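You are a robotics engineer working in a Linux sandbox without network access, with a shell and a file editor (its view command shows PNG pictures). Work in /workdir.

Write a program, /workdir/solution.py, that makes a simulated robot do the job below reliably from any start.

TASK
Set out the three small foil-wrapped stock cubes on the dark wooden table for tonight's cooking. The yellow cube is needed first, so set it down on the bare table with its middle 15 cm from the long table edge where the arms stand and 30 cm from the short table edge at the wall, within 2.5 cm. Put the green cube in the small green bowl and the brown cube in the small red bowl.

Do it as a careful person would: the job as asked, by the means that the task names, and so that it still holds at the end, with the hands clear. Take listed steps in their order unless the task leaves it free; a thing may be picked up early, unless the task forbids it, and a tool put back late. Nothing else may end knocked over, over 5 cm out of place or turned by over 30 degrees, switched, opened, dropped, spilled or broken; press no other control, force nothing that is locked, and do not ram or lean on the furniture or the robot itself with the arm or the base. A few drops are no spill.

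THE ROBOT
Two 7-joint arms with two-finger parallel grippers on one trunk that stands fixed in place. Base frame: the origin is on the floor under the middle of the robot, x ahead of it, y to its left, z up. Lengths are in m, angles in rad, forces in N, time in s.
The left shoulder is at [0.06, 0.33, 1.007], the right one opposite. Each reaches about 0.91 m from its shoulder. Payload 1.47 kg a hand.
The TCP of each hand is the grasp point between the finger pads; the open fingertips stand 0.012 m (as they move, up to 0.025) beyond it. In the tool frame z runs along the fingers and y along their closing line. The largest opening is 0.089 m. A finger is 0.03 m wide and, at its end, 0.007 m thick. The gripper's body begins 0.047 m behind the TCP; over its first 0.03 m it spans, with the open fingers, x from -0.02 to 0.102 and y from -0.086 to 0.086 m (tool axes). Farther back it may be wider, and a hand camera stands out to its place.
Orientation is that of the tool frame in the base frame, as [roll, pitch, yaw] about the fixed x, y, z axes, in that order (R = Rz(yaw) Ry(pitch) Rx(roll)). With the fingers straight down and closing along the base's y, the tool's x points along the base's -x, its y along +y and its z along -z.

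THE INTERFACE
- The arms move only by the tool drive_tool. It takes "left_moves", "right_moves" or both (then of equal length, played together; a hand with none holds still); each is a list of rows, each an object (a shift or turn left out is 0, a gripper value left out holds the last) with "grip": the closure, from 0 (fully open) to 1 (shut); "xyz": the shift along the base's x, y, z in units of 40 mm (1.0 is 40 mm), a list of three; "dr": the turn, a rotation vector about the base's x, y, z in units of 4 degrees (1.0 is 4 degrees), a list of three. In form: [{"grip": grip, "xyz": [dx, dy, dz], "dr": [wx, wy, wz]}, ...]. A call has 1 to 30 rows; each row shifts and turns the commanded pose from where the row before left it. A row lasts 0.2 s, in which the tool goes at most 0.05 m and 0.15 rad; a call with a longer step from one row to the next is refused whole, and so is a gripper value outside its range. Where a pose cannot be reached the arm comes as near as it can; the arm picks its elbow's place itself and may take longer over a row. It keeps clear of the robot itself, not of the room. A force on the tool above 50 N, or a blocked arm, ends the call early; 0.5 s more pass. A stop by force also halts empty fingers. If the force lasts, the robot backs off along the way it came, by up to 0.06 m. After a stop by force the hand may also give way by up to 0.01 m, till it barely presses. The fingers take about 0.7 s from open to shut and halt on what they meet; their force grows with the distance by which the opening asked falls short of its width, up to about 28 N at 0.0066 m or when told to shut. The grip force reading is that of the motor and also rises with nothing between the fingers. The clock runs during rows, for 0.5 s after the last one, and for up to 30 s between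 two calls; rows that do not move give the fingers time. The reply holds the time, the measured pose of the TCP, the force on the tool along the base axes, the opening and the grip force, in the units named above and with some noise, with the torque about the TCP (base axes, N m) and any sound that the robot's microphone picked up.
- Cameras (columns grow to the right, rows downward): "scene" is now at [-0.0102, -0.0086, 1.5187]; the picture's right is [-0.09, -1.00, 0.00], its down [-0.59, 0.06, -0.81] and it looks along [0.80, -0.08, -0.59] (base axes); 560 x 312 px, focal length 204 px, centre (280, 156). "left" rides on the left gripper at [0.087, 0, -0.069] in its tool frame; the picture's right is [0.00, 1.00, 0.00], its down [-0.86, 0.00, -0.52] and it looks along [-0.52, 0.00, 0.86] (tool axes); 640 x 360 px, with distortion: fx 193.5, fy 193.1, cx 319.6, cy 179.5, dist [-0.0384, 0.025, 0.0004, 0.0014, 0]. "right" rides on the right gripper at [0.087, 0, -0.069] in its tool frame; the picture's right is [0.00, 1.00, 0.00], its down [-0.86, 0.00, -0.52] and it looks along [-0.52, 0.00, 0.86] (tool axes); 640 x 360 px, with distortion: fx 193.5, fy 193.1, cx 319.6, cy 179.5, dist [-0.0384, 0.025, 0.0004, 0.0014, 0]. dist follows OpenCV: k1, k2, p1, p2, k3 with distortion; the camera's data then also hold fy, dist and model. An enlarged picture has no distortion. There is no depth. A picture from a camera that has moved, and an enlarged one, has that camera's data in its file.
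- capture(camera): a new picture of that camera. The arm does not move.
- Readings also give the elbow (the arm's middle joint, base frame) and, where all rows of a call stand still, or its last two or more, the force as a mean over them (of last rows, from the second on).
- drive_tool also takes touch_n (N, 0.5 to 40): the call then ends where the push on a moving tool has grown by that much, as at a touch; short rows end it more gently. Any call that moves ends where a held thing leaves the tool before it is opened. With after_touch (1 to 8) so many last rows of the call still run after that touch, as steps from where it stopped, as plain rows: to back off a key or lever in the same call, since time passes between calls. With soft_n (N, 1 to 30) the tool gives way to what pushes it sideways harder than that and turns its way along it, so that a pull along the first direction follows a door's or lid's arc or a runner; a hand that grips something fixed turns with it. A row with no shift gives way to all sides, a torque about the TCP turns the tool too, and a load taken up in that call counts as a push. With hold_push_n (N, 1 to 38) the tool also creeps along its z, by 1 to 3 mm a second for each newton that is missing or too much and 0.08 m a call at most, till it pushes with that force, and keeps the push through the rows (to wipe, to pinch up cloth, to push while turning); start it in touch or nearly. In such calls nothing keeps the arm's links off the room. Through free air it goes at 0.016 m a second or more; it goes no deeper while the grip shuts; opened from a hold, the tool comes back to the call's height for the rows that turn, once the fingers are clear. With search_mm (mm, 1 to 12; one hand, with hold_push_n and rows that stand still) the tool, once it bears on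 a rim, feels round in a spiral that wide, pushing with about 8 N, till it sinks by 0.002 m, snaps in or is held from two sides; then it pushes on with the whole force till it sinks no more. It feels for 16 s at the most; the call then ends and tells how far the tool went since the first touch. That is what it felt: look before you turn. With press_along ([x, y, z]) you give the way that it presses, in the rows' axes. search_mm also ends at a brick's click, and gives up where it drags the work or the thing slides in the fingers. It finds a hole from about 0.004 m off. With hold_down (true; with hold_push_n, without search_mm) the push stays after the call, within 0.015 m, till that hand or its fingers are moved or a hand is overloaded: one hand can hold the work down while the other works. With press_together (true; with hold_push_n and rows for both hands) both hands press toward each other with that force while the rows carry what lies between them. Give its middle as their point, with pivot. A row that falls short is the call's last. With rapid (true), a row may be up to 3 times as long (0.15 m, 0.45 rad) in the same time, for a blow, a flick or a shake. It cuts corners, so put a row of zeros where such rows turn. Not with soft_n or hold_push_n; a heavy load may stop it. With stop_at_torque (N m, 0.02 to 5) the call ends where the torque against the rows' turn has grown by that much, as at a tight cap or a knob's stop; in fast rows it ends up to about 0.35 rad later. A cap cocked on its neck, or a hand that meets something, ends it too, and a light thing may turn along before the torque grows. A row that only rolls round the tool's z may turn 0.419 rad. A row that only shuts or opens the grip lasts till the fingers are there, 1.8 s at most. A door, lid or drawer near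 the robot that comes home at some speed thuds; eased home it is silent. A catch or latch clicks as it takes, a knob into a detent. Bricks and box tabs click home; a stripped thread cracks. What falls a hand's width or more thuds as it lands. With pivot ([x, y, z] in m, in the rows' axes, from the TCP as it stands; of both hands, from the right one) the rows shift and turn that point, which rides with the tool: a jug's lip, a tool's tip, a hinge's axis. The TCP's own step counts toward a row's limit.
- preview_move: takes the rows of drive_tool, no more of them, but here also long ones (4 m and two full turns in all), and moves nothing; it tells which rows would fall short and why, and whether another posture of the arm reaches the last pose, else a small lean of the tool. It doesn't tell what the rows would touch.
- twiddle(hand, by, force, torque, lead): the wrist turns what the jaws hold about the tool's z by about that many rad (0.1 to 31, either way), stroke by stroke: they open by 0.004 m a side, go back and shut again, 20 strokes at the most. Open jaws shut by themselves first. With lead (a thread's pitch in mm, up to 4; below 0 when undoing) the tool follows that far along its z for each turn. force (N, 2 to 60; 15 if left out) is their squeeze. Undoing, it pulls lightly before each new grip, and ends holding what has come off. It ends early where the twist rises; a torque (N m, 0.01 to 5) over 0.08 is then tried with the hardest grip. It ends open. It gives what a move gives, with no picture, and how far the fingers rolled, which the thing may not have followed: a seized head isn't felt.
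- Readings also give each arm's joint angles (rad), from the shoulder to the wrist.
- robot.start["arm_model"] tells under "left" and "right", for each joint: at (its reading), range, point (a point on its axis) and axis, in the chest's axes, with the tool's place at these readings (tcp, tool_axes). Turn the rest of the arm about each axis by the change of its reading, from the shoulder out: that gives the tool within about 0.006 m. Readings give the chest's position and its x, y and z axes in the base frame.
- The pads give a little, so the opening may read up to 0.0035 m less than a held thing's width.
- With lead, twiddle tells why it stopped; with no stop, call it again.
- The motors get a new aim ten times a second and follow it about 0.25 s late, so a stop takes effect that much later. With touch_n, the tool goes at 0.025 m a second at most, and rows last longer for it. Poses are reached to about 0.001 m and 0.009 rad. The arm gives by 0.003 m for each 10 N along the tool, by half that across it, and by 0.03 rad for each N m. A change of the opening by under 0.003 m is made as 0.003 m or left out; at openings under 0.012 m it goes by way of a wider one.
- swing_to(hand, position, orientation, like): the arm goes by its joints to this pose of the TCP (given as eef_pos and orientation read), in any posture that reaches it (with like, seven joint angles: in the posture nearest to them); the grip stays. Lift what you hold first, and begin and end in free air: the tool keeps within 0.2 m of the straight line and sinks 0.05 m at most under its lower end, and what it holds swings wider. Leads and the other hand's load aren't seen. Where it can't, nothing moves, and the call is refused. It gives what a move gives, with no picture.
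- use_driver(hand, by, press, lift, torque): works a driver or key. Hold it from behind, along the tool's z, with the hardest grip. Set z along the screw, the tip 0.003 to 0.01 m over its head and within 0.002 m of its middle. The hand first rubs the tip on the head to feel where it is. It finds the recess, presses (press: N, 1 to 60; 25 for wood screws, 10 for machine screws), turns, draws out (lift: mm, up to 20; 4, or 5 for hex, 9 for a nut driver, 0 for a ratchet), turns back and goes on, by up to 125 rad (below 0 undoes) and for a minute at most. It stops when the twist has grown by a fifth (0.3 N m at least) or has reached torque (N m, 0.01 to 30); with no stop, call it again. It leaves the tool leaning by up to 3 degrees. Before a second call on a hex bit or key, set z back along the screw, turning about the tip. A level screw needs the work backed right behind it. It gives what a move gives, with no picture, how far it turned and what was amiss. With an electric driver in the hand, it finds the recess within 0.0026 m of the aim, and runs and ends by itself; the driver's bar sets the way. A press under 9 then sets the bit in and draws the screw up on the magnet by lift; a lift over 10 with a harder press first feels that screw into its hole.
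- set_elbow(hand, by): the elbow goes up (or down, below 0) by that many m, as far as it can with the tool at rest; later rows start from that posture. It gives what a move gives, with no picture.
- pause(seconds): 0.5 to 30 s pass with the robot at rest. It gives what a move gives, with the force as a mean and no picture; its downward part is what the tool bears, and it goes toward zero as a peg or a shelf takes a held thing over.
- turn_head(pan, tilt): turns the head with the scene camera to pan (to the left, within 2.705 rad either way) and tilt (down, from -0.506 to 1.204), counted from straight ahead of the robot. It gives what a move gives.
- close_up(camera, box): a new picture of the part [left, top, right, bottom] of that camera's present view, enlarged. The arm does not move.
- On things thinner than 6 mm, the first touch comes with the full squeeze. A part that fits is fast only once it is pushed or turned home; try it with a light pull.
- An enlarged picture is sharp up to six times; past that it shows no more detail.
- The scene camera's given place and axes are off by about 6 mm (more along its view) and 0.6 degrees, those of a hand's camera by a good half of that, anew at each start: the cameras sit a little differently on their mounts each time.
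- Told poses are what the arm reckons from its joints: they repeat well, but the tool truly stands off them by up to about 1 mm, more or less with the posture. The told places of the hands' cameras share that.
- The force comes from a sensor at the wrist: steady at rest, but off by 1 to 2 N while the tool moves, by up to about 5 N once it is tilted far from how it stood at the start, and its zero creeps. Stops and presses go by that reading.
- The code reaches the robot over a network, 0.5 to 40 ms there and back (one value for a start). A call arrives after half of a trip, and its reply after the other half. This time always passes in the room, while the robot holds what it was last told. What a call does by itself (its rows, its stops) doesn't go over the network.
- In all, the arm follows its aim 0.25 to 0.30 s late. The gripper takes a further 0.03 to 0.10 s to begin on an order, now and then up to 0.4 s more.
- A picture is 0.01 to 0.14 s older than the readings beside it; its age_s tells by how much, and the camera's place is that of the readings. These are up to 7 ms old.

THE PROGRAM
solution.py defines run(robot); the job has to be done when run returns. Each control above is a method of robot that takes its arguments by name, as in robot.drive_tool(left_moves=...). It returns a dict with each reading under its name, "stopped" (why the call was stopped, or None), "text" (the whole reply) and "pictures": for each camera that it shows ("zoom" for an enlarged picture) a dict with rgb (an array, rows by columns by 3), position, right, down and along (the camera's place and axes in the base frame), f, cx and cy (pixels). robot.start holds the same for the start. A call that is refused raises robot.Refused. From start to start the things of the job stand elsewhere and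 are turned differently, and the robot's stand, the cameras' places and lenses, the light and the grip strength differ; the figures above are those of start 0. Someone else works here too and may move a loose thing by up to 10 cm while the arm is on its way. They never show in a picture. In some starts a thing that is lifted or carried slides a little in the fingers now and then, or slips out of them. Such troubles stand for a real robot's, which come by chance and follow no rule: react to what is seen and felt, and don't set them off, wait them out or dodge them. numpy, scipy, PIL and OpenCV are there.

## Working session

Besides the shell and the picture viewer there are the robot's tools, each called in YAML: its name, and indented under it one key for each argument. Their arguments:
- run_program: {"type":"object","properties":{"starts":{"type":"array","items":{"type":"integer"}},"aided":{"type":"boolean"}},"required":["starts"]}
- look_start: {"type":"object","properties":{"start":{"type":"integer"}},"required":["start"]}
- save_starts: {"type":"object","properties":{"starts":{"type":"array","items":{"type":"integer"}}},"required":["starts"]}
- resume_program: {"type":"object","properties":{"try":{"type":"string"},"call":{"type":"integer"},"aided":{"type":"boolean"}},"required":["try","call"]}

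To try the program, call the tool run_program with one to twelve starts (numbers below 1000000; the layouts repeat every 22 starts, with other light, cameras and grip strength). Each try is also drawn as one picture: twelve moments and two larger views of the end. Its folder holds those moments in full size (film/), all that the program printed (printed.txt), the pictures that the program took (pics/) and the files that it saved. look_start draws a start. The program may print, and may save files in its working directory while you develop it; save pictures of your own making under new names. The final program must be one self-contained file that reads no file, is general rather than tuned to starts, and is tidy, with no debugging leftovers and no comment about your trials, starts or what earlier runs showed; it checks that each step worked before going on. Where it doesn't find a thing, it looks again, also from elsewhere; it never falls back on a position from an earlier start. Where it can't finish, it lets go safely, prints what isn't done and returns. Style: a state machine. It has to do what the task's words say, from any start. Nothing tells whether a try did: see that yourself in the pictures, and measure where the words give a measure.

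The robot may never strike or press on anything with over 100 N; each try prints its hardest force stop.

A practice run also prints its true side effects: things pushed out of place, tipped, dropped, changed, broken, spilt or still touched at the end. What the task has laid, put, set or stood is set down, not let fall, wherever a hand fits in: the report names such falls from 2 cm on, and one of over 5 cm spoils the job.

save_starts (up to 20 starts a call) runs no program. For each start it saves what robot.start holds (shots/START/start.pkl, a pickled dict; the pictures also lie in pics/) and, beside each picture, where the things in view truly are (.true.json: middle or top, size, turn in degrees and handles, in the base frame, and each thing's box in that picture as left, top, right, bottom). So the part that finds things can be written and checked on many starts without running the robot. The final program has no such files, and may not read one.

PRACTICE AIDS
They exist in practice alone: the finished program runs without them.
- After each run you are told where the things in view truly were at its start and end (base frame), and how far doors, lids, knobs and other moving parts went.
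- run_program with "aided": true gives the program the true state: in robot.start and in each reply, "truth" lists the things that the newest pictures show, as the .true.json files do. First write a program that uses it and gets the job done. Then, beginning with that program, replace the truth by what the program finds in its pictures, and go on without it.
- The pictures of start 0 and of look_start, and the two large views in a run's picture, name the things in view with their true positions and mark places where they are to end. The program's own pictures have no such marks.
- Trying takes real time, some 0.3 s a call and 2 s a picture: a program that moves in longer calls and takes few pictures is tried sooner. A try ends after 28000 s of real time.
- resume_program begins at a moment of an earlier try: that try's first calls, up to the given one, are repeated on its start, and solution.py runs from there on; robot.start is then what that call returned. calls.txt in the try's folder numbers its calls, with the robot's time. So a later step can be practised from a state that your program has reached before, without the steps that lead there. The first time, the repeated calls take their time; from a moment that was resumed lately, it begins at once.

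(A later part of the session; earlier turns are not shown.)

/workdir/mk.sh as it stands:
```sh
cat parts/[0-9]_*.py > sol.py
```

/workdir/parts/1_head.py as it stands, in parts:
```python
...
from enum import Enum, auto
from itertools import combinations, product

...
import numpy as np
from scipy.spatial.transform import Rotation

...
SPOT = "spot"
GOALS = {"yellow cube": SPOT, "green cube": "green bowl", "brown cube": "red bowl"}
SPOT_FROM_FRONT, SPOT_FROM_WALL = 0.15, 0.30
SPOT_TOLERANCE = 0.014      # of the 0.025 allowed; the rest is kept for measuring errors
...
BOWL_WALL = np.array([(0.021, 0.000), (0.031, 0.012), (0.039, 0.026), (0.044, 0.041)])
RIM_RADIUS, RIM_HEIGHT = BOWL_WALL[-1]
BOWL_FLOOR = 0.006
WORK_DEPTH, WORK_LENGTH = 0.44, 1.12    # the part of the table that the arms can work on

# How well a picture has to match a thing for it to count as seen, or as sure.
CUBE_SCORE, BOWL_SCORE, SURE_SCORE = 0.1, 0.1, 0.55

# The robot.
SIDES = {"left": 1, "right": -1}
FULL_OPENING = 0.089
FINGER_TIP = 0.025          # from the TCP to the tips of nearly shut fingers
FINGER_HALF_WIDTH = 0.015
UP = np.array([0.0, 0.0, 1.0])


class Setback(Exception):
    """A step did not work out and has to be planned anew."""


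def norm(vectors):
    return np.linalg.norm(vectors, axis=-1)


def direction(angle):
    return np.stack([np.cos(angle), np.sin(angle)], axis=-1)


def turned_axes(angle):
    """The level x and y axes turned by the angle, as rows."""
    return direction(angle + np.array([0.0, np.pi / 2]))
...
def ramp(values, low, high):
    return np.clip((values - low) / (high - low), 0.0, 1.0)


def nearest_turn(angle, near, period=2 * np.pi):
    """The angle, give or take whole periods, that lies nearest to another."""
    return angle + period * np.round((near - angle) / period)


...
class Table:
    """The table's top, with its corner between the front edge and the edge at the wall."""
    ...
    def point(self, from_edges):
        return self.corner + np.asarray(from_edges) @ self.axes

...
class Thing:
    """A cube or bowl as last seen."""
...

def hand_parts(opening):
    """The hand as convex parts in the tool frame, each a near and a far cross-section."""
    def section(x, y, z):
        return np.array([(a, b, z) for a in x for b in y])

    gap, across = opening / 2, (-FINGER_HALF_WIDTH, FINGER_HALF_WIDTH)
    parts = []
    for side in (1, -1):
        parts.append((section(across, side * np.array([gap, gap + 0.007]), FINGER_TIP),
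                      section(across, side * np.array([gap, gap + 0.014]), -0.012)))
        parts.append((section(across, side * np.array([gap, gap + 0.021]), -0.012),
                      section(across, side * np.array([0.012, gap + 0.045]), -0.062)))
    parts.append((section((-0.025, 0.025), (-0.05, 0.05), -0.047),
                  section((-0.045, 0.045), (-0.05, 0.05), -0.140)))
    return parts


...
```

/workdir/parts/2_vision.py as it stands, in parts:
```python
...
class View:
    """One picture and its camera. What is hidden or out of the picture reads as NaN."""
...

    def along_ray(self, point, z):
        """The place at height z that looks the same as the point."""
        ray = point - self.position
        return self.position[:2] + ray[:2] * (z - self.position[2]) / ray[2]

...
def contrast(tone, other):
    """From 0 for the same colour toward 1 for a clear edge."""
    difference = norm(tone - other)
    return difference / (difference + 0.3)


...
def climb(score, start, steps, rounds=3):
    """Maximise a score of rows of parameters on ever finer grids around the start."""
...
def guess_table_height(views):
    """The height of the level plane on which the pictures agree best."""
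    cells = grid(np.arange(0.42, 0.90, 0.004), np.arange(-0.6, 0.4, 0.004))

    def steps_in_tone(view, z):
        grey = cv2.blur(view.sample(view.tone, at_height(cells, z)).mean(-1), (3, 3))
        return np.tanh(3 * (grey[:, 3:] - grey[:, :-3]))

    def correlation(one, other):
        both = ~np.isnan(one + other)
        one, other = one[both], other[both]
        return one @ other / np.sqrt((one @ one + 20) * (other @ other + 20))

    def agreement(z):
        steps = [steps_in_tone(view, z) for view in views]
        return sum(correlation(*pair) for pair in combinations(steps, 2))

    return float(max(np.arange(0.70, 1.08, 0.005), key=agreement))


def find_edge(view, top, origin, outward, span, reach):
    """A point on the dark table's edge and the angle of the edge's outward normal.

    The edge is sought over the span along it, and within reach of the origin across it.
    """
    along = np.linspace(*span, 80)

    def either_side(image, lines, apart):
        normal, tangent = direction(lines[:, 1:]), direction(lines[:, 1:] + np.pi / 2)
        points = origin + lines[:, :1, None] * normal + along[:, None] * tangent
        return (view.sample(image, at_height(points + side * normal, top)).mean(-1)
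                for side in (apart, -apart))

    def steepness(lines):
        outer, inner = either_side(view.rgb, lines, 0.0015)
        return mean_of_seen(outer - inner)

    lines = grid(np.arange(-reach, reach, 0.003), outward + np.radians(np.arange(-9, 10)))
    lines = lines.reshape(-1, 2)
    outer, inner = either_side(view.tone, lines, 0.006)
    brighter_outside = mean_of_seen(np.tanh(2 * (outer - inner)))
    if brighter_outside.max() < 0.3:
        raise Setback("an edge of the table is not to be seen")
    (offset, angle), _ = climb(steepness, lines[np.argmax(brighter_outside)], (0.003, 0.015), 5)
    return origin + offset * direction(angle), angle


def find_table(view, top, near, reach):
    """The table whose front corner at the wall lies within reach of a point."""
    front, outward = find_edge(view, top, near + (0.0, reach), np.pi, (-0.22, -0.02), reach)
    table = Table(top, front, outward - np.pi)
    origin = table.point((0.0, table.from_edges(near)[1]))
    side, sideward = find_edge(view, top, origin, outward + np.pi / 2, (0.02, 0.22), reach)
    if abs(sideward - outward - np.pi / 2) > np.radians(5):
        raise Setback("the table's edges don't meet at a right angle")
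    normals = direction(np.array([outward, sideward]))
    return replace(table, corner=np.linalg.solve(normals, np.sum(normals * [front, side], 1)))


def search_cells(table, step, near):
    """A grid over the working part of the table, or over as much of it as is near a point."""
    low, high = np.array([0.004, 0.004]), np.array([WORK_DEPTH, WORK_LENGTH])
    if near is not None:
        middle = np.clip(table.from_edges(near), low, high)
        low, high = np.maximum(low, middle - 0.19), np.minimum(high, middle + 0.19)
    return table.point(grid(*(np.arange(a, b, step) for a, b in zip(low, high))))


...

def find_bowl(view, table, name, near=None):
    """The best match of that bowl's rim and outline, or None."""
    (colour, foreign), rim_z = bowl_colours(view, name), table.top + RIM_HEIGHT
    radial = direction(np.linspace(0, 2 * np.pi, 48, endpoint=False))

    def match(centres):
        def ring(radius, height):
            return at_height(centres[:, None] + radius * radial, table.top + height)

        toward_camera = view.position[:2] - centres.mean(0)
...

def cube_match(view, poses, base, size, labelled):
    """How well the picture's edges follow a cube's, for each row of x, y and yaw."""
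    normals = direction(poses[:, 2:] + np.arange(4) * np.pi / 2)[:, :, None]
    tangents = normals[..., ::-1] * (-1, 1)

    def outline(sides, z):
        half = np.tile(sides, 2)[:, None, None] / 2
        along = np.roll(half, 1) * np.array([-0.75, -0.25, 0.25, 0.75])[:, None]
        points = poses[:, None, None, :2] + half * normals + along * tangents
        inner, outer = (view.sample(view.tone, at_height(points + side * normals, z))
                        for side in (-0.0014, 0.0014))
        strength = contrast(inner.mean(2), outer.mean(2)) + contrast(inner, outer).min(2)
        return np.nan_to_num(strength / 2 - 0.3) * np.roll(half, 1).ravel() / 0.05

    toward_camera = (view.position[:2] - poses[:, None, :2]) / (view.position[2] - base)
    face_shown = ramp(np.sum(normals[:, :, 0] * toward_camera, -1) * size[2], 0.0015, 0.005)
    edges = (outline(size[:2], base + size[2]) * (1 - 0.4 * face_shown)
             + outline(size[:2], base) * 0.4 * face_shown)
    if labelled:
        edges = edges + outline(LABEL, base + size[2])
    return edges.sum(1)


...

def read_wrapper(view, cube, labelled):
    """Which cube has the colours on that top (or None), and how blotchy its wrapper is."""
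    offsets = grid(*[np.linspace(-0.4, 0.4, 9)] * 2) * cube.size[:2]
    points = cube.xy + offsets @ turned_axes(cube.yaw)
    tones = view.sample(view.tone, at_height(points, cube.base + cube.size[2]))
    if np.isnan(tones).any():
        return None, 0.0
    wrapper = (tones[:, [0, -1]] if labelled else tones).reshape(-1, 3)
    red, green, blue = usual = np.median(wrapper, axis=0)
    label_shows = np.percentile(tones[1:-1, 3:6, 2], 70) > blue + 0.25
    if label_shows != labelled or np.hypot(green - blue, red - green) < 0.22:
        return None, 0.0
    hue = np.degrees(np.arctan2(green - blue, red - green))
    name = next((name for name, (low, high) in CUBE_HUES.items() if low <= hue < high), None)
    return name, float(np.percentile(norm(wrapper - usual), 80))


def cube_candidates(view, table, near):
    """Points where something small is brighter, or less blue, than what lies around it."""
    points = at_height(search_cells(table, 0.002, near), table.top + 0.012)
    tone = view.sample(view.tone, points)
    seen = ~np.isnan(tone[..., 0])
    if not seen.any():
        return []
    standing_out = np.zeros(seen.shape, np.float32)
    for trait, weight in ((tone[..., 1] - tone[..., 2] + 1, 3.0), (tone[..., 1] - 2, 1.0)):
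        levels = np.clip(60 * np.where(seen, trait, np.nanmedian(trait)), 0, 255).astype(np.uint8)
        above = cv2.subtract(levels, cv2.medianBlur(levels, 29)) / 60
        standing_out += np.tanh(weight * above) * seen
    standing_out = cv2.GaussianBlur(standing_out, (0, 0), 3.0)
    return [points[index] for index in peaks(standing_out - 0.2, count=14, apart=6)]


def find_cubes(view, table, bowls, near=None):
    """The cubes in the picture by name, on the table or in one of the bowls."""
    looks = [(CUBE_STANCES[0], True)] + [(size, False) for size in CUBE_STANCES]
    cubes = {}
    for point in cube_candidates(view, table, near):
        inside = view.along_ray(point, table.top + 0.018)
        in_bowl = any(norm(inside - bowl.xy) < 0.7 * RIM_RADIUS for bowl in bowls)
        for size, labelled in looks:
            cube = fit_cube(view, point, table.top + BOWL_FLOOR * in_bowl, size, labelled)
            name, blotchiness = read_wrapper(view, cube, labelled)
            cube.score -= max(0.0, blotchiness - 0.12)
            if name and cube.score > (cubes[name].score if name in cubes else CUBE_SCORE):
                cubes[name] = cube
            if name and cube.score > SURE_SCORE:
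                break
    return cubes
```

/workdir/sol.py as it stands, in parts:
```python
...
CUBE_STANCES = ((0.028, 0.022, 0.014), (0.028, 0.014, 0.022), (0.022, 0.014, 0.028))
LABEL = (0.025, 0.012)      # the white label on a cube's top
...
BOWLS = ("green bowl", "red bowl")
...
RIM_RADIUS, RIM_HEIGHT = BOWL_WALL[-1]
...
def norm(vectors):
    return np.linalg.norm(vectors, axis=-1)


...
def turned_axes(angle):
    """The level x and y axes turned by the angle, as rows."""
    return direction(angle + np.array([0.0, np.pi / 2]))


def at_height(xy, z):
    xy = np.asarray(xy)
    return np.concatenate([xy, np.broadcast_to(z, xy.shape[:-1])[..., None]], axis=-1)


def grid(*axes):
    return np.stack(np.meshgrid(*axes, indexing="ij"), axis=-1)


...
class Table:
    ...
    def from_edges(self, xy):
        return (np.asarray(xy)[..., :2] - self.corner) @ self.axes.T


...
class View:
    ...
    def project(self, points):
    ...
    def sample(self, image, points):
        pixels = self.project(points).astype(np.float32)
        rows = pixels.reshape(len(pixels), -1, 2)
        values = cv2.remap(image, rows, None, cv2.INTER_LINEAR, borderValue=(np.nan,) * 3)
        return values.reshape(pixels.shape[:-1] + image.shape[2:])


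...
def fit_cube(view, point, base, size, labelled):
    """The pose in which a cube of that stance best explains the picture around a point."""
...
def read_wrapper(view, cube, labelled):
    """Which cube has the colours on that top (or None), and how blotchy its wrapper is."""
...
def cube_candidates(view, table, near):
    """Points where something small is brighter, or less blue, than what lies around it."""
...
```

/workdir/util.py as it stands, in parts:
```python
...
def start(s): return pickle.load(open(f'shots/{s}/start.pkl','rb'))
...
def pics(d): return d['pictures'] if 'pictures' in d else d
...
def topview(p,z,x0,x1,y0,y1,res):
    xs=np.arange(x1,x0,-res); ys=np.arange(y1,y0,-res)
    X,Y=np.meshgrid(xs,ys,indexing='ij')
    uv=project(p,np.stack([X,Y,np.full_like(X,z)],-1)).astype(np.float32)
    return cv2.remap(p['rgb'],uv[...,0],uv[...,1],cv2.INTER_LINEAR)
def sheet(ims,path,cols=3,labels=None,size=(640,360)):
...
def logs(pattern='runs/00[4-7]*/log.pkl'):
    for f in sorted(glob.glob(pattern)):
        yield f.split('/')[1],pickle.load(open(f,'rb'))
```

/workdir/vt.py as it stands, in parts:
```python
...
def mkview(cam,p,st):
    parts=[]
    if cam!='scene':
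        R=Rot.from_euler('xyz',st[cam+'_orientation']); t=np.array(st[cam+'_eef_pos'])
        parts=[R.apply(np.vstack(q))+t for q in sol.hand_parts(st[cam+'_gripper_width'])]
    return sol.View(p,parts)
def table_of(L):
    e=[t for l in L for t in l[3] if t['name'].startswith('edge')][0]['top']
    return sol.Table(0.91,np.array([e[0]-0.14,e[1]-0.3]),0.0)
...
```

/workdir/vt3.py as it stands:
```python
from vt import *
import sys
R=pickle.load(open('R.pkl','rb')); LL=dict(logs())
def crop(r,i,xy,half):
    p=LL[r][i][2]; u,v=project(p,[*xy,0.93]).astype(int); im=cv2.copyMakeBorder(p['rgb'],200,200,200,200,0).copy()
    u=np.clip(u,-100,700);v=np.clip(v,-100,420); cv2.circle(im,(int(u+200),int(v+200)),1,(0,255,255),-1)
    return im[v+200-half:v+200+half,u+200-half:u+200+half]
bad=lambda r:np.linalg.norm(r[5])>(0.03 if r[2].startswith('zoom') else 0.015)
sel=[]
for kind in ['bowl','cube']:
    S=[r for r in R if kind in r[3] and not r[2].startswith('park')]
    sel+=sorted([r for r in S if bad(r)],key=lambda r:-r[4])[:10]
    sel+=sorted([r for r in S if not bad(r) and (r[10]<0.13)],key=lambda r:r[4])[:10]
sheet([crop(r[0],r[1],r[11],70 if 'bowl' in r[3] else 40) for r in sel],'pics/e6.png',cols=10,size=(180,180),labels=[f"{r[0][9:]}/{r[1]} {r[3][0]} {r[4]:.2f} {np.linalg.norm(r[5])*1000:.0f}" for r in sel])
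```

View /workdir/pics/e6.png

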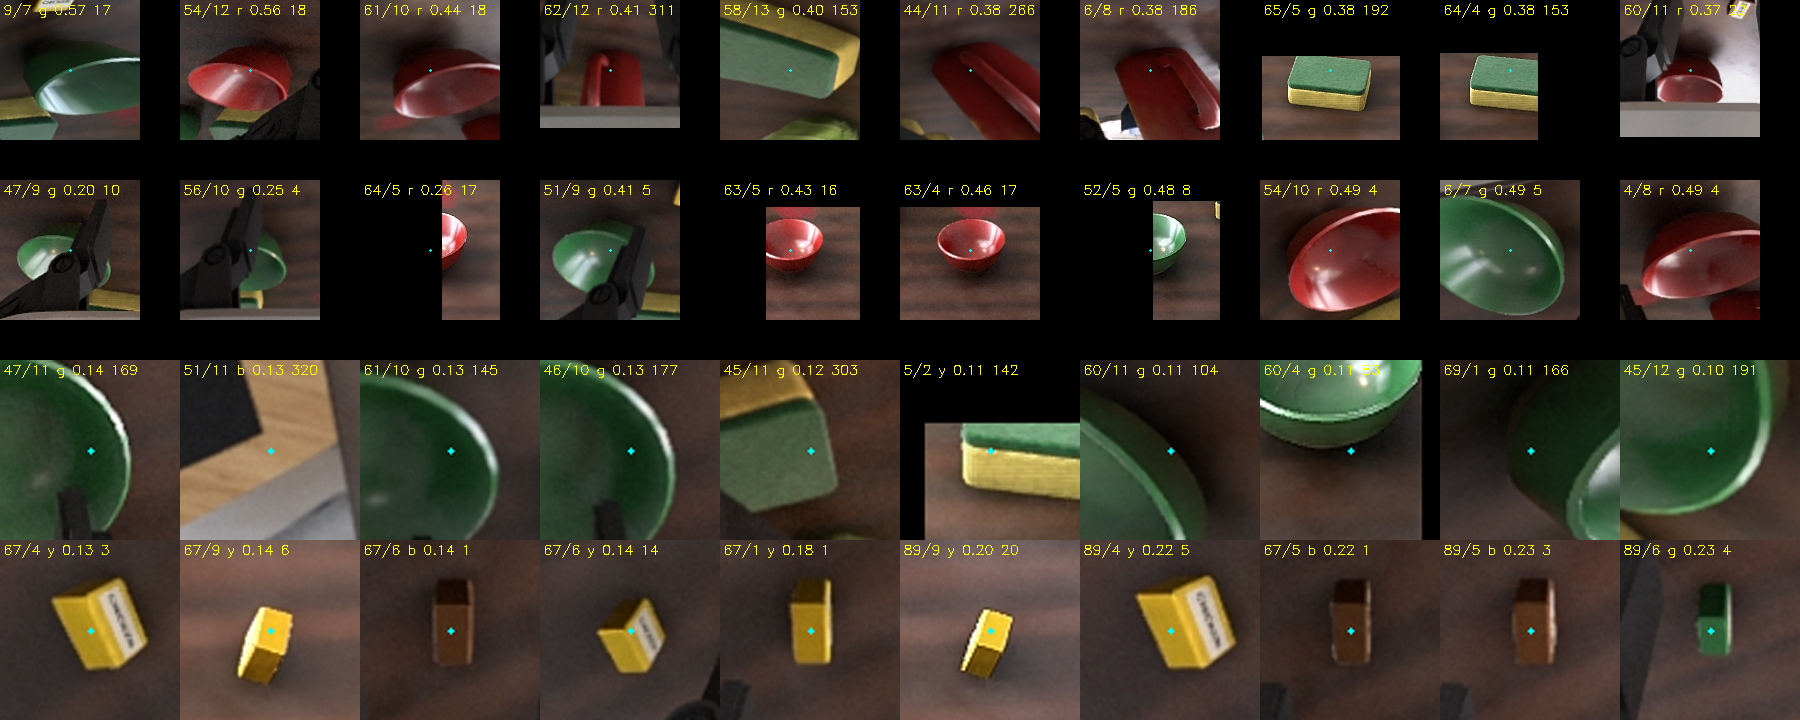

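```bash
cd /workdir && cat > vt7.py <<'EOF'
from vt import *
from sol import *
LL=dict(logs())
ims=[];lab=[]
looks = [(CUBE_STANCES[0], True)] + [(size, False) for size in CUBE_STANCES]
for r,i in [('006_start63',10),('007_start89',3),('004_start9',7),('005_start59',9),('006_start65',11),('007_start67',3),('007_start69',5)]:
    name,cam,p,T,st=LL[r][i]; v=mkview(cam,p,st); tb=table_of(LL[r])
    t=[t for t in T if t['name'][:4]==name[6:10]][0]
    pts=[q for q in cube_candidates(v,tb,np.array(st[cam+'_eef_pos'][:2])) if norm(q[:2]-t['centre'][:2])<0.03]
    print(r,i,t['centre'],t['size'],t['tilt'],np.round(pts,3))
    for q in pts[:1]:
        for m in looks:
            f=fit_cube(v,q,0.91,*m); 
            offsets = grid(*[np.linspace(-0.4, 0.4, 9)] * 2) * f.size[:2]
            tones=v.sample(v.tone, at_height(f.xy + offsets @ turned_axes(f.yaw), 0.91+f.size[2]))
            w=np.median((tones[:,[0,-1]] if m[1] else tones).reshape(-1,3),0)
            print('   ',m,round(f.score,2),f.xy.round(3),read_wrapper(v,f,m[1]),np.round(-np.diff(w),2))
    u,w=project(p,t['centre']).astype(int); ims.append(p['rgb'][w-45:w+45,u-45:u+45]); lab.append(f'{r} {i}')
sheet(ims,'pics/e6.png',cols=7,size=(220,220),labels=lab)
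EOF
python3 vt7.py
```

```text
006_start63 10 [0.52, -0.184, 0.917] [0.028, 0.022, 0.014] 0 [[ 0.504 -0.179  0.922]]
    ((0.028, 0.022, 0.014), True) 0.54 [ 0.514 -0.187] (None, 0.0) [0.04 0.07]
    ((0.028, 0.022, 0.014), False) 0.3 [ 0.514 -0.186] (None, 0.0) [-0.07  0.16]
    ((0.028, 0.014, 0.022), False) 0.29 [ 0.516 -0.181] (None, 0.0) [0.02 0.08]
    ((0.022, 0.014, 0.028), False) 0.27 [ 0.516 -0.177] (None, 0.0) [0.02 0.08]
007_start89 3 [0.538, -0.383, 0.921] [0.028, 0.022, 0.014] 90 [[ 0.54  -0.388  0.922]]
    ((0.028, 0.022, 0.014), True) 0.46 [ 0.54 -0.39] (None, 0.0) [nan nan]
    ((0.028, 0.022, 0.014), False) 0.2 [ 0.542 -0.39 ] (None, 0.0) [nan nan]
    ((0.028, 0.014, 0.022), False) 0.29 [ 0.535 -0.384] (None, 0.0) [nan nan]
    ((0.022, 0.014, 0.028), False) 0.25 [ 0.533 -0.382] ('yellow cube', 0.3980120122432709) [0.26 1.29]
004_start9 7 [0.515, -0.158, 0.917] [0.028, 0.022, 0.014] 0 [[ 0.504 -0.157  0.922]]
    ((0.028, 0.022, 0.014), True) 0.65 [ 0.514 -0.155] ('green cube', 1.7972896099090576) [-0.25  0.31]
    ((0.028, 0.022, 0.014), False) 0.42 [ 0.517 -0.158] (None, 0.0) [-0.05  0.09]
    ((0.028, 0.014, 0.022), False) 0.3 [ 0.514 -0.156] (None, 0.0) [-0.04  0.08]
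    ((0.022, 0.014, 0.028), False) 0.32 [ 0.511 -0.154] (None, 0.0) [-0.01  0.05]
005_start59 9 [0.471, 0.009, 0.917] [0.028, 0.022, 0.014] 0 [[0.454 0.013 0.922]]
    ((0.028, 0.022, 0.014), True) 0.4 [0.466 0.016] ('yellow cube', 1.560926079750061) [0.09 0.78]
    ((0.028, 0.022, 0.014), False) 0.34 [0.467 0.015] ('brown cube', 0.7441091537475586) [0.17 0.17]
    ((0.028, 0.014, 0.022), False) 0.29 [0.464 0.015] ('yellow cube', 0.5563189387321472) [0.1  0.25]
    ((0.022, 0.014, 0.028), False) 0.23 [0.461 0.014] ('yellow cube', 0.49948957562446594) [0.11 0.21]
006_start65 11 [0.575, 0.207, 0.917] [0.028, 0.022, 0.014] 0 [[0.574 0.205 0.922]]
    ((0.028, 0.022, 0.014), True) 0.6 [0.576 0.205] (None, 0.0) [0.12 0.11]
    ((0.028, 0.022, 0.014), False) 0.36 [0.575 0.205] (None, 0.0) [0.1 0.1]
    ((0.028, 0.014, 0.022), False) 0.3 [0.573 0.204] (None, 0.0) [0.03 0.06]
    ((0.022, 0.014, 0.028), False) 0.29 [0.571 0.2  ] (None, 0.0) [0.02 0.05]
007_start67 3 [0.54, -0.384, 0.921] [0.028, 0.022, 0.014] 90 [[ 0.544 -0.386  0.922]]
    ((0.028, 0.022, 0.014), True) 0.45 [ 0.542 -0.387] (None, 0.0) [nan nan]
    ((0.028, 0.022, 0.014), False) 0.21 [ 0.544 -0.389] (None, 0.0) [nan nan]
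    ((0.028, 0.014, 0.022), False) 0.26 [ 0.54  -0.382] ('yellow cube', 0.412059485912323) [0.24 1.31]
    ((0.022, 0.014, 0.028), False) 0.22 [ 0.535 -0.38 ] (None, 0.0) [nan nan]
007_start69 5 [0.537, -0.265, 0.917] [0.028, 0.022, 0.014] 0 [[ 0.538 -0.269  0.922]]
    ((0.028, 0.022, 0.014), True) 0.72 [ 0.54 -0.27] (None, 0.0) [nan nan]
    ((0.028, 0.022, 0.014), False) 0.37 [ 0.536 -0.267] (None, 0.0) [0.07 0.09]
    ((0.028, 0.014, 0.022), False) 0.37 [ 0.537 -0.265] (None, 0.0) [0.1  0.08]
    ((0.022, 0.014, 0.028), False) 0.27 [ 0.533 -0.263] (None, 0.0) [0.1  0.09]
```

View /workdir/pics/e6.png

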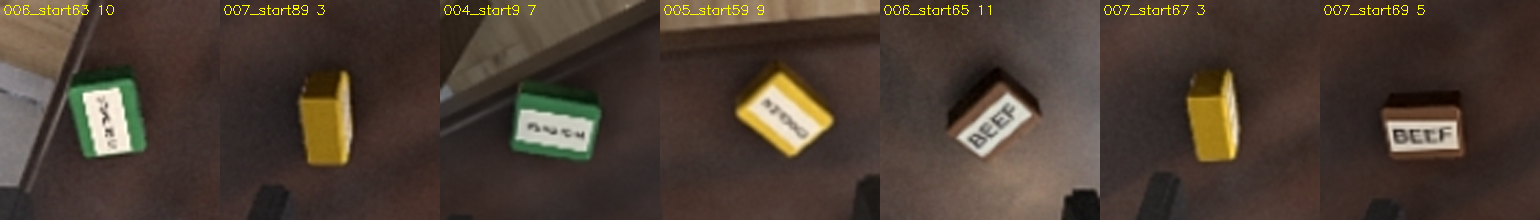

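```bash
cd /workdir && python3 - <<'EOF'
s=open('parts/2_vision.py').read()
a=s.index('def cube_match'); b=s.index('def read_wrapper')
s=s[:a]+'''def cube_match(view, poses, base, size, labelled, slack):
    """How well the picture's edges follow a cube's, for each row of x, y and yaw."""
    normals = direction(poses[:, 2:] + np.arange(4) * np.pi / 2)[:, :, None]
    tangents = normals[..., ::-1] * (-1, 1)

    def outline(sides, z, paler_inside=False):
        half = np.tile(sides, 2)[:, None, None] / 2
        along = np.roll(half, 1) * np.array([-0.75, -0.25, 0.25, 0.75])[:, None]
        points = poses[:, None, None, :2] + half * normals + along * tangents
        inner, outer = (view.sample(view.tone, at_height(points + side * normals, z))
                        for side in (-slack, slack))
        if paler_inside:
            inner = np.maximum(inner, outer)
        strength = contrast(inner.mean(2), outer.mean(2)) + contrast(inner, outer).min(2)
        return np.nan_to_num(strength / 2 - 0.3) * np.roll(half, 1).ravel() / 0.05

    toward_camera = (view.position[:2] - poses[:, None, :2]) / (view.position[2] - base)
    face_shown = ramp(np.sum(normals[:, :, 0] * toward_camera, -1) * size[2], 0.002, 0.006)
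    upper, lower = outline(size[:2], base + size[2]), outline(size[:2], base)
    edges = upper + face_shown * (0.4 * lower - 0.4 * np.minimum(upper, lower))
    edges = np.maximum(edges, face_shown * (0.7 * lower + 0.3 * upper) + (1 - face_shown) * upper)
    if labelled:
        edges = edges + outline(LABEL, base + size[2], paler_inside=True)
    return edges.sum(1)


def fit_cube(view, point, base, size, labelled):
    """The pose in which a cube of that stance best explains the picture around a point."""
    def match(poses, slack=0.0014):
        return cube_match(view, poses, base, size, labelled, slack)

    x, y = view.along_ray(point, base + 0.8 * size[2])
    shifts = np.arange(-0.010, 0.0101, 0.002)
    trials = grid(x + shifts, y + shifts, np.radians(np.arange(0, 180, 12))).reshape(-1, 3)
    starts = trials[np.argsort(-match(trials, slack=0.0022))[:4]]
    pose, score = max((climb(match, start, (0.0008, 0.0008, 0.07), 2) for start in starts),
                      key=lambda fit: fit[1])
    return Thing(pose[:2], base, score, pose[2], size)


'''+s[b:]
s=s.replace("standing_out = cv2.GaussianBlur(standing_out, (0, 0), 3.0)","standing_out = cv2.GaussianBlur(standing_out, (0, 0), 3.0, borderType=cv2.BORDER_CONSTANT)")
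s=s.replace('''    edges = upper + face_shown * (0.4 * lower - 0.4 * np.minimum(upper, lower))
    edges = np.maximum(edges, face_shown * (0.7 * lower + 0.3 * upper) + (1 - face_shown) * upper)
''','''    either = 0.7 * np.maximum(upper, lower) + 0.45 * np.minimum(upper, lower)
    edges = upper + face_shown * (either - upper)
''')
open('parts/2_vision.py','w').write(s)
EOF
sh mk.sh; time OMP_NUM_THREADS=1 python3 vt2.py | grep -v bowl; python3 vt3.py
```

```text
MISS 007_start89 3 hover chicken
MISS 007_start67 3 hover chicken
MISS 007_start69 5 hover beef
time [0.767 1.082]
zoom yellow cube 36 score [0.19  0.656 0.745] err [0.008 0.02 ] yaw 4 | false 2 [0.116 0.108]
zoom green cube 34 score [0.245 0.75  0.809] err [0.007 0.017] yaw 2 | false 2 [0.119 0.108]
zoom brown cube 31 score [0.27  0.709 0.746] err [0.007 0.019] yaw 3 | false 0 []
park yellow cube 16 score [0.151 0.609 0.718] err [0.004 0.011] yaw 2 | false 0 []
park green cube 18 score [0.544 0.604 0.716] err [0.004 0.009] yaw 2 | false 3 [0.152 0.126 0.106]
park brown cube 17 score [0.194 0.557 0.67 ] err [0.004 0.012] yaw 2 | false 0 []
hoverN yellow cube 29 score [0.196 0.313 0.831] err [0.003 0.007] yaw 4 | false 0 []
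hoverN green cube 25 score [0.275 0.792 0.851] err [0.003 0.007] yaw 4 | false 4 [0.157 0.149 0.14  0.111]
hoverN brown cube 29 score [0.149 0.283 0.731] err [0.002 0.007] yaw 3 | false 0 []
hoverF yellow cube 45 score [0.152 0.286 0.818] err [0.004 0.014] yaw 2 | false 2 [0.126 0.107]
hoverF green cube 26 score [0.233 0.716 0.824] err [0.003 0.008] yaw 4 | false 3 [0.157 0.125 0.106]
hoverF brown cube 26 score [0.13  0.52  0.712] err [0.003 0.013] yaw 4 | false 1 [0.131]
real	1m12.840s
user	2m23.723s
sys	0m0.470s
```

```bash
cd /workdir && python3 - <<'EOF'
s=open('parts/2_vision.py').read()
s+='''

def find_clutter(view, table, things=()):
    """The points of the table that show neither bare wood nor one of these things."""
    cells = search_cells(table, 0.005, None)
    tone = view.sample(view.tone, at_height(cells, table.top))
    if np.isnan(tone).all():
        return np.empty((0, 2))
    off_wood = tone - np.nanmedian(tone, axis=(0, 1))
    covered = (norm(np.diff(off_wood)) > 0.2) | (off_wood.mean(-1) > 0.55)
    covered = cv2.morphologyEx(covered.astype(np.uint8), cv2.MORPH_OPEN, np.ones((2, 2))) > 0
    for thing, share in product(things, (0.0, 0.5, 1.0)):
        radius, height = (0.025, thing.size[2]) if thing.size else (0.055, RIM_HEIGHT)
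        hides = view.along_ray(at_height(thing.xy, thing.base + share * height), table.top)
        covered &= norm(cells - hides) > radius
    return cells[covered]
'''
open('parts/2_vision.py','w').write(s)
EOF
sh mk.sh
cat > vt8.py <<'EOF'
from vt import *
from sol import *
ims=[];lab=[]
for r,L in list(logs())[1:22:3]:
    tb=table_of(L); pts=[]; im=None
    for name,cam,p,T,st in L:
        if name.startswith('zoom'):
            v=View(p); B=[b for b in (find_bowl(v,tb,n) for n in BOWLS) if b and b.score>0.4]; C=[c for c in find_cubes(v,tb,B).values() if c.score>.2]
            pts.append(find_clutter(v,tb,B+C))
            t=topview(p,0.91,tb.corner[0],tb.corner[0]+0.44,tb.corner[1],tb.corner[1]+1.12,0.002)
            im=t if im is None else np.maximum(im,t)
    for q in tb.from_edges(np.vstack(pts)): cv2.circle(im,(int((1.12-q[1])/0.002),int((0.44-q[0])/0.002)),0,(0,255,255),-1)
    ims.append(im);lab.append(r)
for s in (3,19):
    d=start(s); P=pics(d); V=[mkview(c,P[c],d) for c in ('right','scene','left')]
    z=guess_table_height(V)
    for v in V:
        try: tb=find_table(v,z,np.array([0.5,-0.55]),0.2); print(s,z,tb); break
        except Setback as e: print(e)
    im=topview(P['right'],z,tb.corner[0],tb.corner[0]+0.44,tb.corner[1],tb.corner[1]+1.12,0.002)
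    for v,c in zip(V,[(0,255,255),(255,0,255),(255,255,0)]):
        for q in tb.from_edges(find_clutter(v,tb)): cv2.circle(im,(int((1.12-q[1])/0.002),int((0.44-q[0])/0.002)),0,c,-1)
    ims.append(im);lab.append(s)
sheet(ims,'pics/e6.png',cols=3,size=(562,222),labels=lab)
EOF
python3 vt8.py
```

```text
3 0.9450000000000002 Table(top=0.9450000000000002, corner=array([ 0.41949889, -0.51228595]), turn=np.float64(-0.008078292519943187))
an edge of the table is not to be seen
19 0.9250000000000002 Table(top=0.9250000000000002, corner=array([ 0.45832321, -0.52922521]), turn=np.float64(0.00843750000000032))
```

View /workdir/pics/e6.png

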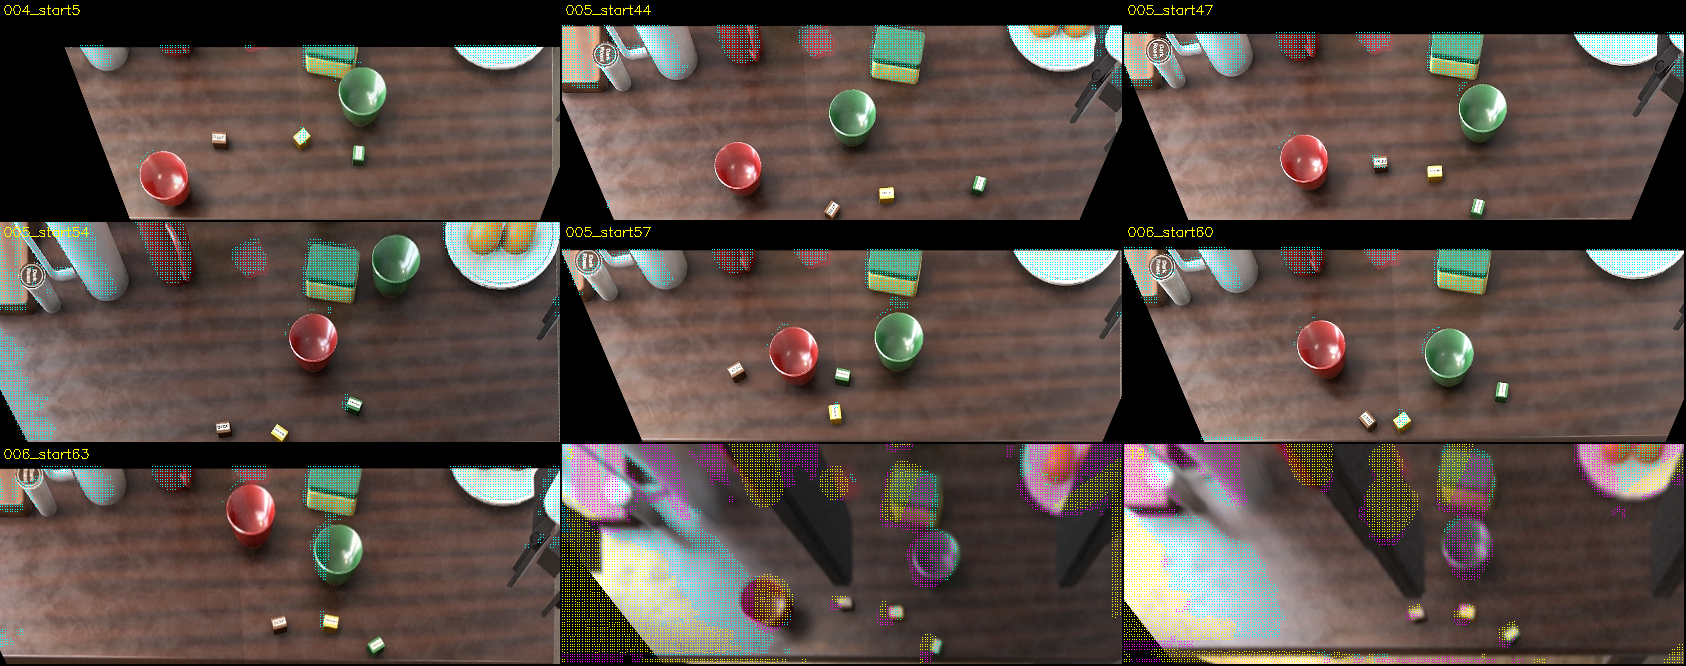

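```bash
cd /workdir && python3 - <<'EOF'
s=open('parts/2_vision.py').read()
s=s.replace("np.ones((2, 2))) > 0","np.ones((3, 3))) > 0").replace("(0.025, thing.size[2]) if thing.size else (0.055, RIM_HEIGHT)","(0.027, thing.size[2]) if thing.size else (0.06, RIM_HEIGHT)")
s=s.replace("def find_bowl(view, table, name, near=None):\n    \"\"\"The best match of that bowl's rim and outline, or None.\"\"\"","def find_bowl(view, table, name, near=None):\n    \"\"\"The best match of that bowl's rim and outline, or None.\"\"\"")
open('parts/2_vision.py','w').write(s)
h=open('parts/1_head.py').read()
h=h.replace("CUBE_SCORE, BOWL_SCORE, SURE_SCORE = 0.1, 0.1, 0.55","CUBE_SCORE, BOWL_SCORE, SURE_SCORE = 0.17, 0.40, 0.52")
h=h.replace("from scipy.spatial.transform import Rotation","from scipy.spatial import cKDTree\nfrom scipy.spatial.transform import Rotation")
a=h.index('# The robot.'); b=h.index('class Setback')
h=h[:a]+'''# The robot.
SIDES = {"left": 1, "right": -1}
FULL_OPENING = 0.089
FINGER_TIP = 0.025          # from the TCP to the tips of nearly shut fingers
FINGER_HALF_WIDTH = 0.015
ARM_SPAN = 0.636            # from the shoulder to the wrist, a little short of straight
WRIST_BEHIND, WRIST_ASIDE = 0.247, 0.076    # the wrist's place from the TCP
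WRIST_TURN = np.radians(166)                # either way from the arm's heading
LEANS = np.radians([0, 10, 17, 24, 30, -12, -22, -32])
UP = np.array([0.0, 0.0, 1.0])

# How the hands move.
TRAVEL_HEIGHT = 0.062       # of the fingertips over the table: clear of the bowls
LANE_DEPTH = 0.15           # hands travel within this of the front edge, where nothing is tall
CLUTTER_HEIGHT = 0.14       # assumed for things that are no part of the job
LOOK_OPENING = 0.07
TOUCH_FORCE = 3.0
ATTEMPTS = 7                # at each cube
SETBACKS = 24               # in the whole job


'''+h[b:]
a=h.index('def hand_parts')
h=h[:a]+'''@dataclass(frozen=True)
class Pose:
    """Where a hand is. Its tip is the point midway between the ends of its fingers."""
    tip: np.ndarray
    yaw: float                  # the way that its camera side faces, whole turns included
    lean: float = 0.0           # of the fingers from straight down, away from the camera side

    @property
    def rotation(self):
        return Rotation.from_euler("ZXY", [self.yaw, np.pi, -self.lean])

    @property
    def tcp(self):
        return self.tip - self.rotation.apply(FINGER_TIP * UP)

    def at(self, z):
        """The same pose with the fingers' lowest corner at that height."""
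        return replace(self, tip=at_height(self.tip[:2], z + corner_drop(self.lean)))

    def raised(self, by):
        return replace(self, tip=self.tip + by * UP)

    def toward(self, other, share):
        return Pose(self.tip + share * (other.tip - self.tip),
                    self.yaw + share * (other.yaw - self.yaw),
                    self.lean + share * (other.lean - self.lean))

    def turn_to(self, other):
        return np.hypot(other.yaw - self.yaw, other.lean - self.lean)


def corner_drop(lean):
    """How far a leaning finger's corner lies under the tip."""
    return FINGER_HALF_WIDTH * abs(np.sin(lean))


def hand_parts(opening):
    """The hand as convex parts in the tool frame, each a near and a far cross-section."""
    def section(xs, ys, z):
        return np.array([(x, y, z) for x in xs for y in ys])

    gap, across = opening / 2, (-FINGER_HALF_WIDTH, FINGER_HALF_WIDTH)
    parts = {"body": (section((-0.025, 0.025), (-0.05, 0.05), -0.047),
                      section((-0.045, 0.045), (-0.05, 0.05), -0.140)),
             "camera": (section((0.06, 0.102), (-0.02, 0.02), -0.047),
                        section((0.06, 0.102), (-0.02, 0.02), -0.090))}
    for name, side in SIDES.items():
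        parts[name + " finger"] = (
            section(across, side * np.array([gap, gap + 0.007]), FINGER_TIP),
            section(across, side * np.array([gap, gap + 0.014]), -0.012))
        parts[name + " knuckle"] = (
            section(across, side * np.array([gap, gap + 0.021]), -0.012),
            section(across, side * np.array([0.012, gap + 0.045]), -0.062))
    return parts


@lru_cache
def hand_points(opening):
    """Points all over the hand, in the tool frame."""
    points = []
    for (near, far), share in product(hand_parts(opening).values(), np.linspace(0, 1, 4)):
        corners = near + share * (far - near)
        points += [corners, (corners + corners[[2, 3, 0, 1]]) / 2]
    return np.unique(np.vstack(points), axis=0)
'''
h=h.replace("from itertools import combinations, product","from functools import lru_cache\nfrom itertools import combinations, product")
open('parts/1_head.py','w').write(h)
EOF
cat > parts/3_arm.py <<'EOF'


# ---------------------------------------------------------------------------- moving

class Arm:
    """One arm with its hand and hand camera."""

    def __init__(self, robot, side):
        self.robot, self.side = robot, side
        self.readings = robot.start
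        self.shoulder = np.array(robot.start["chest position"]) + (0.06, 0.33 * SIDES[side], 0)
        self.yaw = self.heading(self.read("eef_pos"))
        self.yaw = self.pose.yaw
        self.parked = False
        self.gripping = False

    def read(self, name):
        return np.asarray(self.readings[f"{self.side}_{name}"], float)

    @property
    def rotation(self):
        return Rotation.from_euler("xyz", self.read("orientation"))

    @property
    def pose(self):
        (x, y, z), _, fingers = self.rotation.as_matrix().T
        return Pose(self.read("eef_pos") + FINGER_TIP * fingers,
                    nearest_turn(np.arctan2(y, x), self.yaw), -np.arcsin(z))

    @property
    def opening(self):
        return float(self.read("gripper_width"))

    @property
    def holding(self):
        return self.gripping and 0.009 < self.opening < 0.034

    def heading(self, point):
        return np.arctan2(point[1] - self.shoulder[1], point[0] - self.shoulder[0])

    def pose_at(self, tip, yaw, lean=0.0):
        """That pose, with the wrist turned the way that its joint allows."""
        return Pose(np.asarray(tip), nearest_turn(yaw, self.heading(tip)), lean)

    def slack(self, pose):
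        """How much reach is left over at a pose; below 0 where the arm can't get to it."""
        if abs(pose.yaw - self.heading(pose.tip)) > WRIST_TURN:
            return -1.0
        fingers = pose.rotation.apply(UP)
        to_wrist = pose.tip - (FINGER_TIP + WRIST_BEHIND) * fingers - self.shoulder
        along = to_wrist @ fingers
        return ARM_SPAN - np.hypot(along, norm(to_wrist - along * fingers) - WRIST_ASIDE)

    def rows(self, waypoints, step, turn=0.12):
        """Rows for drive_tool that lead through the waypoints in steps of at most that."""
        rows, last = [], self.pose
        tcp, rotation = self.read("eef_pos"), self.rotation
        for goal in waypoints:
            length = max(norm(goal.tcp - last.tcp) / step, last.turn_to(goal) / turn)
            count = int(length) + 1
            for index in range(1, count + 1):
                pose = last.toward(goal, index / count)
                spin = (pose.rotation * rotation.inv()).as_rotvec(degrees=True)
                rows.append({"xyz": ((pose.tcp - tcp) / 0.04).tolist(), "dr": (spin / 4).tolist()})
                tcp, rotation = pose.tcp, pose.rotation
            last = goal
        return rows

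    def can_follow(self, waypoints):
        rows = self.rows(waypoints, step=0.15, turn=0.6)
        reply = self.robot.preview_move(**{f"{self.side}_moves": rows})
        return "every row is in reach" in reply["text"]

    def drive(self, rows, **stops):
        """Play the rows. Returns whether something stopped them."""
        for first in range(0, len(rows), 30):
            moves = {f"{self.side}_moves": rows[first:first + 30]}
            self.readings = self.robot.drive_tool(**moves, **stops)
            self.yaw += np.radians(4 * sum(row.get("dr", (0, 0, 0))[2] for row in rows[first:first + 30]))
            self.yaw = self.pose.yaw
            if self.readings["stopped"]:
                return True
        return False

    def move(self, *waypoints, opening=None):
        """Go through free air, more gently with a cube in the hand."""
        rows = self.rows(waypoints, step=0.028 if self.gripping else 0.042) + [STILL]
        if opening is not None:
            rows[0] = {**rows[0], "grip": 1 - opening / FULL_OPENING}
        self.parked = False
        if self.drive(rows):
            raise Setback(f"the {self.side} arm was stopped: {self.readings['stopped']}")
        if norm(self.pose.tip - waypoints[-1].tip) > 0.015:
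            raise Setback(f"the {self.side} arm fell short")

    def feel_down(self, goal, step=0.005):
        """Go slowly to a pose, or till the hand touches something. Returns whether it did."""
        return self.drive(self.rows([goal], step), touch_n=TOUCH_FORCE)

    def open(self, opening):
        self.gripping = False
        self.drive([{**STILL, "grip": max(0.0, 1 - opening / FULL_OPENING)}])

    def grip(self):
        self.gripping = True
        self.drive([{**STILL, "grip": 1.0}])

    def view(self, picture=None):
        """A picture of the hand camera, less the hand and what it holds."""
        picture = picture or self.robot.capture(camera=self.side)["pictures"][self.side]
        parts = [np.vstack(part) for name, part in hand_parts(self.opening).items()
                 if name != "camera"]
        if self.holding:
            parts.append(grid((-0.017, 0.017), (-0.015, 0.015), (0.0, 0.031)).reshape(-1, 3))
        return View(picture, [self.rotation.apply(part) + self.read("eef_pos") for part in parts])
EOF
python3 - <<'EOF'
h=open('/workdir/parts/1_head.py').read()
h=h.replace('''UP = np.array([0.0, 0.0, 1.0])
''','''UP = np.array([0.0, 0.0, 1.0])
STILL = {"xyz": [0, 0, 0], "dr": [0, 0, 0]}
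''')
open('/workdir/parts/1_head.py','w').write(h)
s=open('/workdir/parts/3_arm.py').read()
s=s.replace('''        for first in range(0, len(rows), 30):
            moves = {f"{self.side}_moves": rows[first:first + 30]}
            self.readings = self.robot.drive_tool(**moves, **stops)
            self.yaw += np.radians(4 * sum(row.get("dr", (0, 0, 0))[2] for row in rows[first:first + 30]))
            self.yaw = self.pose.yaw
''','''        for first in range(0, len(rows), 24):
            moves = {f"{self.side}_moves": rows[first:first + 24]}
            self.readings = self.robot.drive_tool(**moves, **stops)
            self.yaw = self.pose.yaw
''').replace('''"""Play the rows. Returns whether something stopped them."""''','''"""Play the rows, under half a turn a call. Returns whether something stopped them."""''')
open('/workdir/parts/3_arm.py','w').write(s)
EOF
cat > parts/4_plan.py <<'EOF'


# ---------------------------------------------------------------------------- planning

@dataclass
class Option:
    """A way to put the hand at a cube or at its place."""
    pose: Pose
    opening: float
    cost: float


class World:
    """What is known of the table and of what stands on it."""

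    def __init__(self, table, clutter):
        self.table = table
        self.things = {}
        self.failed_poses = []
        self.set_clutter(clutter)

    def set_clutter(self, points):
        self.clutter = cKDTree(np.vstack(points))

    def bowls(self):
        return [self.things[name] for name in BOWLS if name in self.things]

    def goal_of(self, name):
        """Where a cube is to go; None while that isn't known."""
        if GOALS[name] == SPOT:
            return self.table.point((SPOT_FROM_FRONT, SPOT_FROM_WALL))
        return self.things[GOALS[name]].xy if GOALS[name] in self.things else None

    def is_set_out(self, name):
        cube, goal = self.things.get(name), self.goal_of(name)
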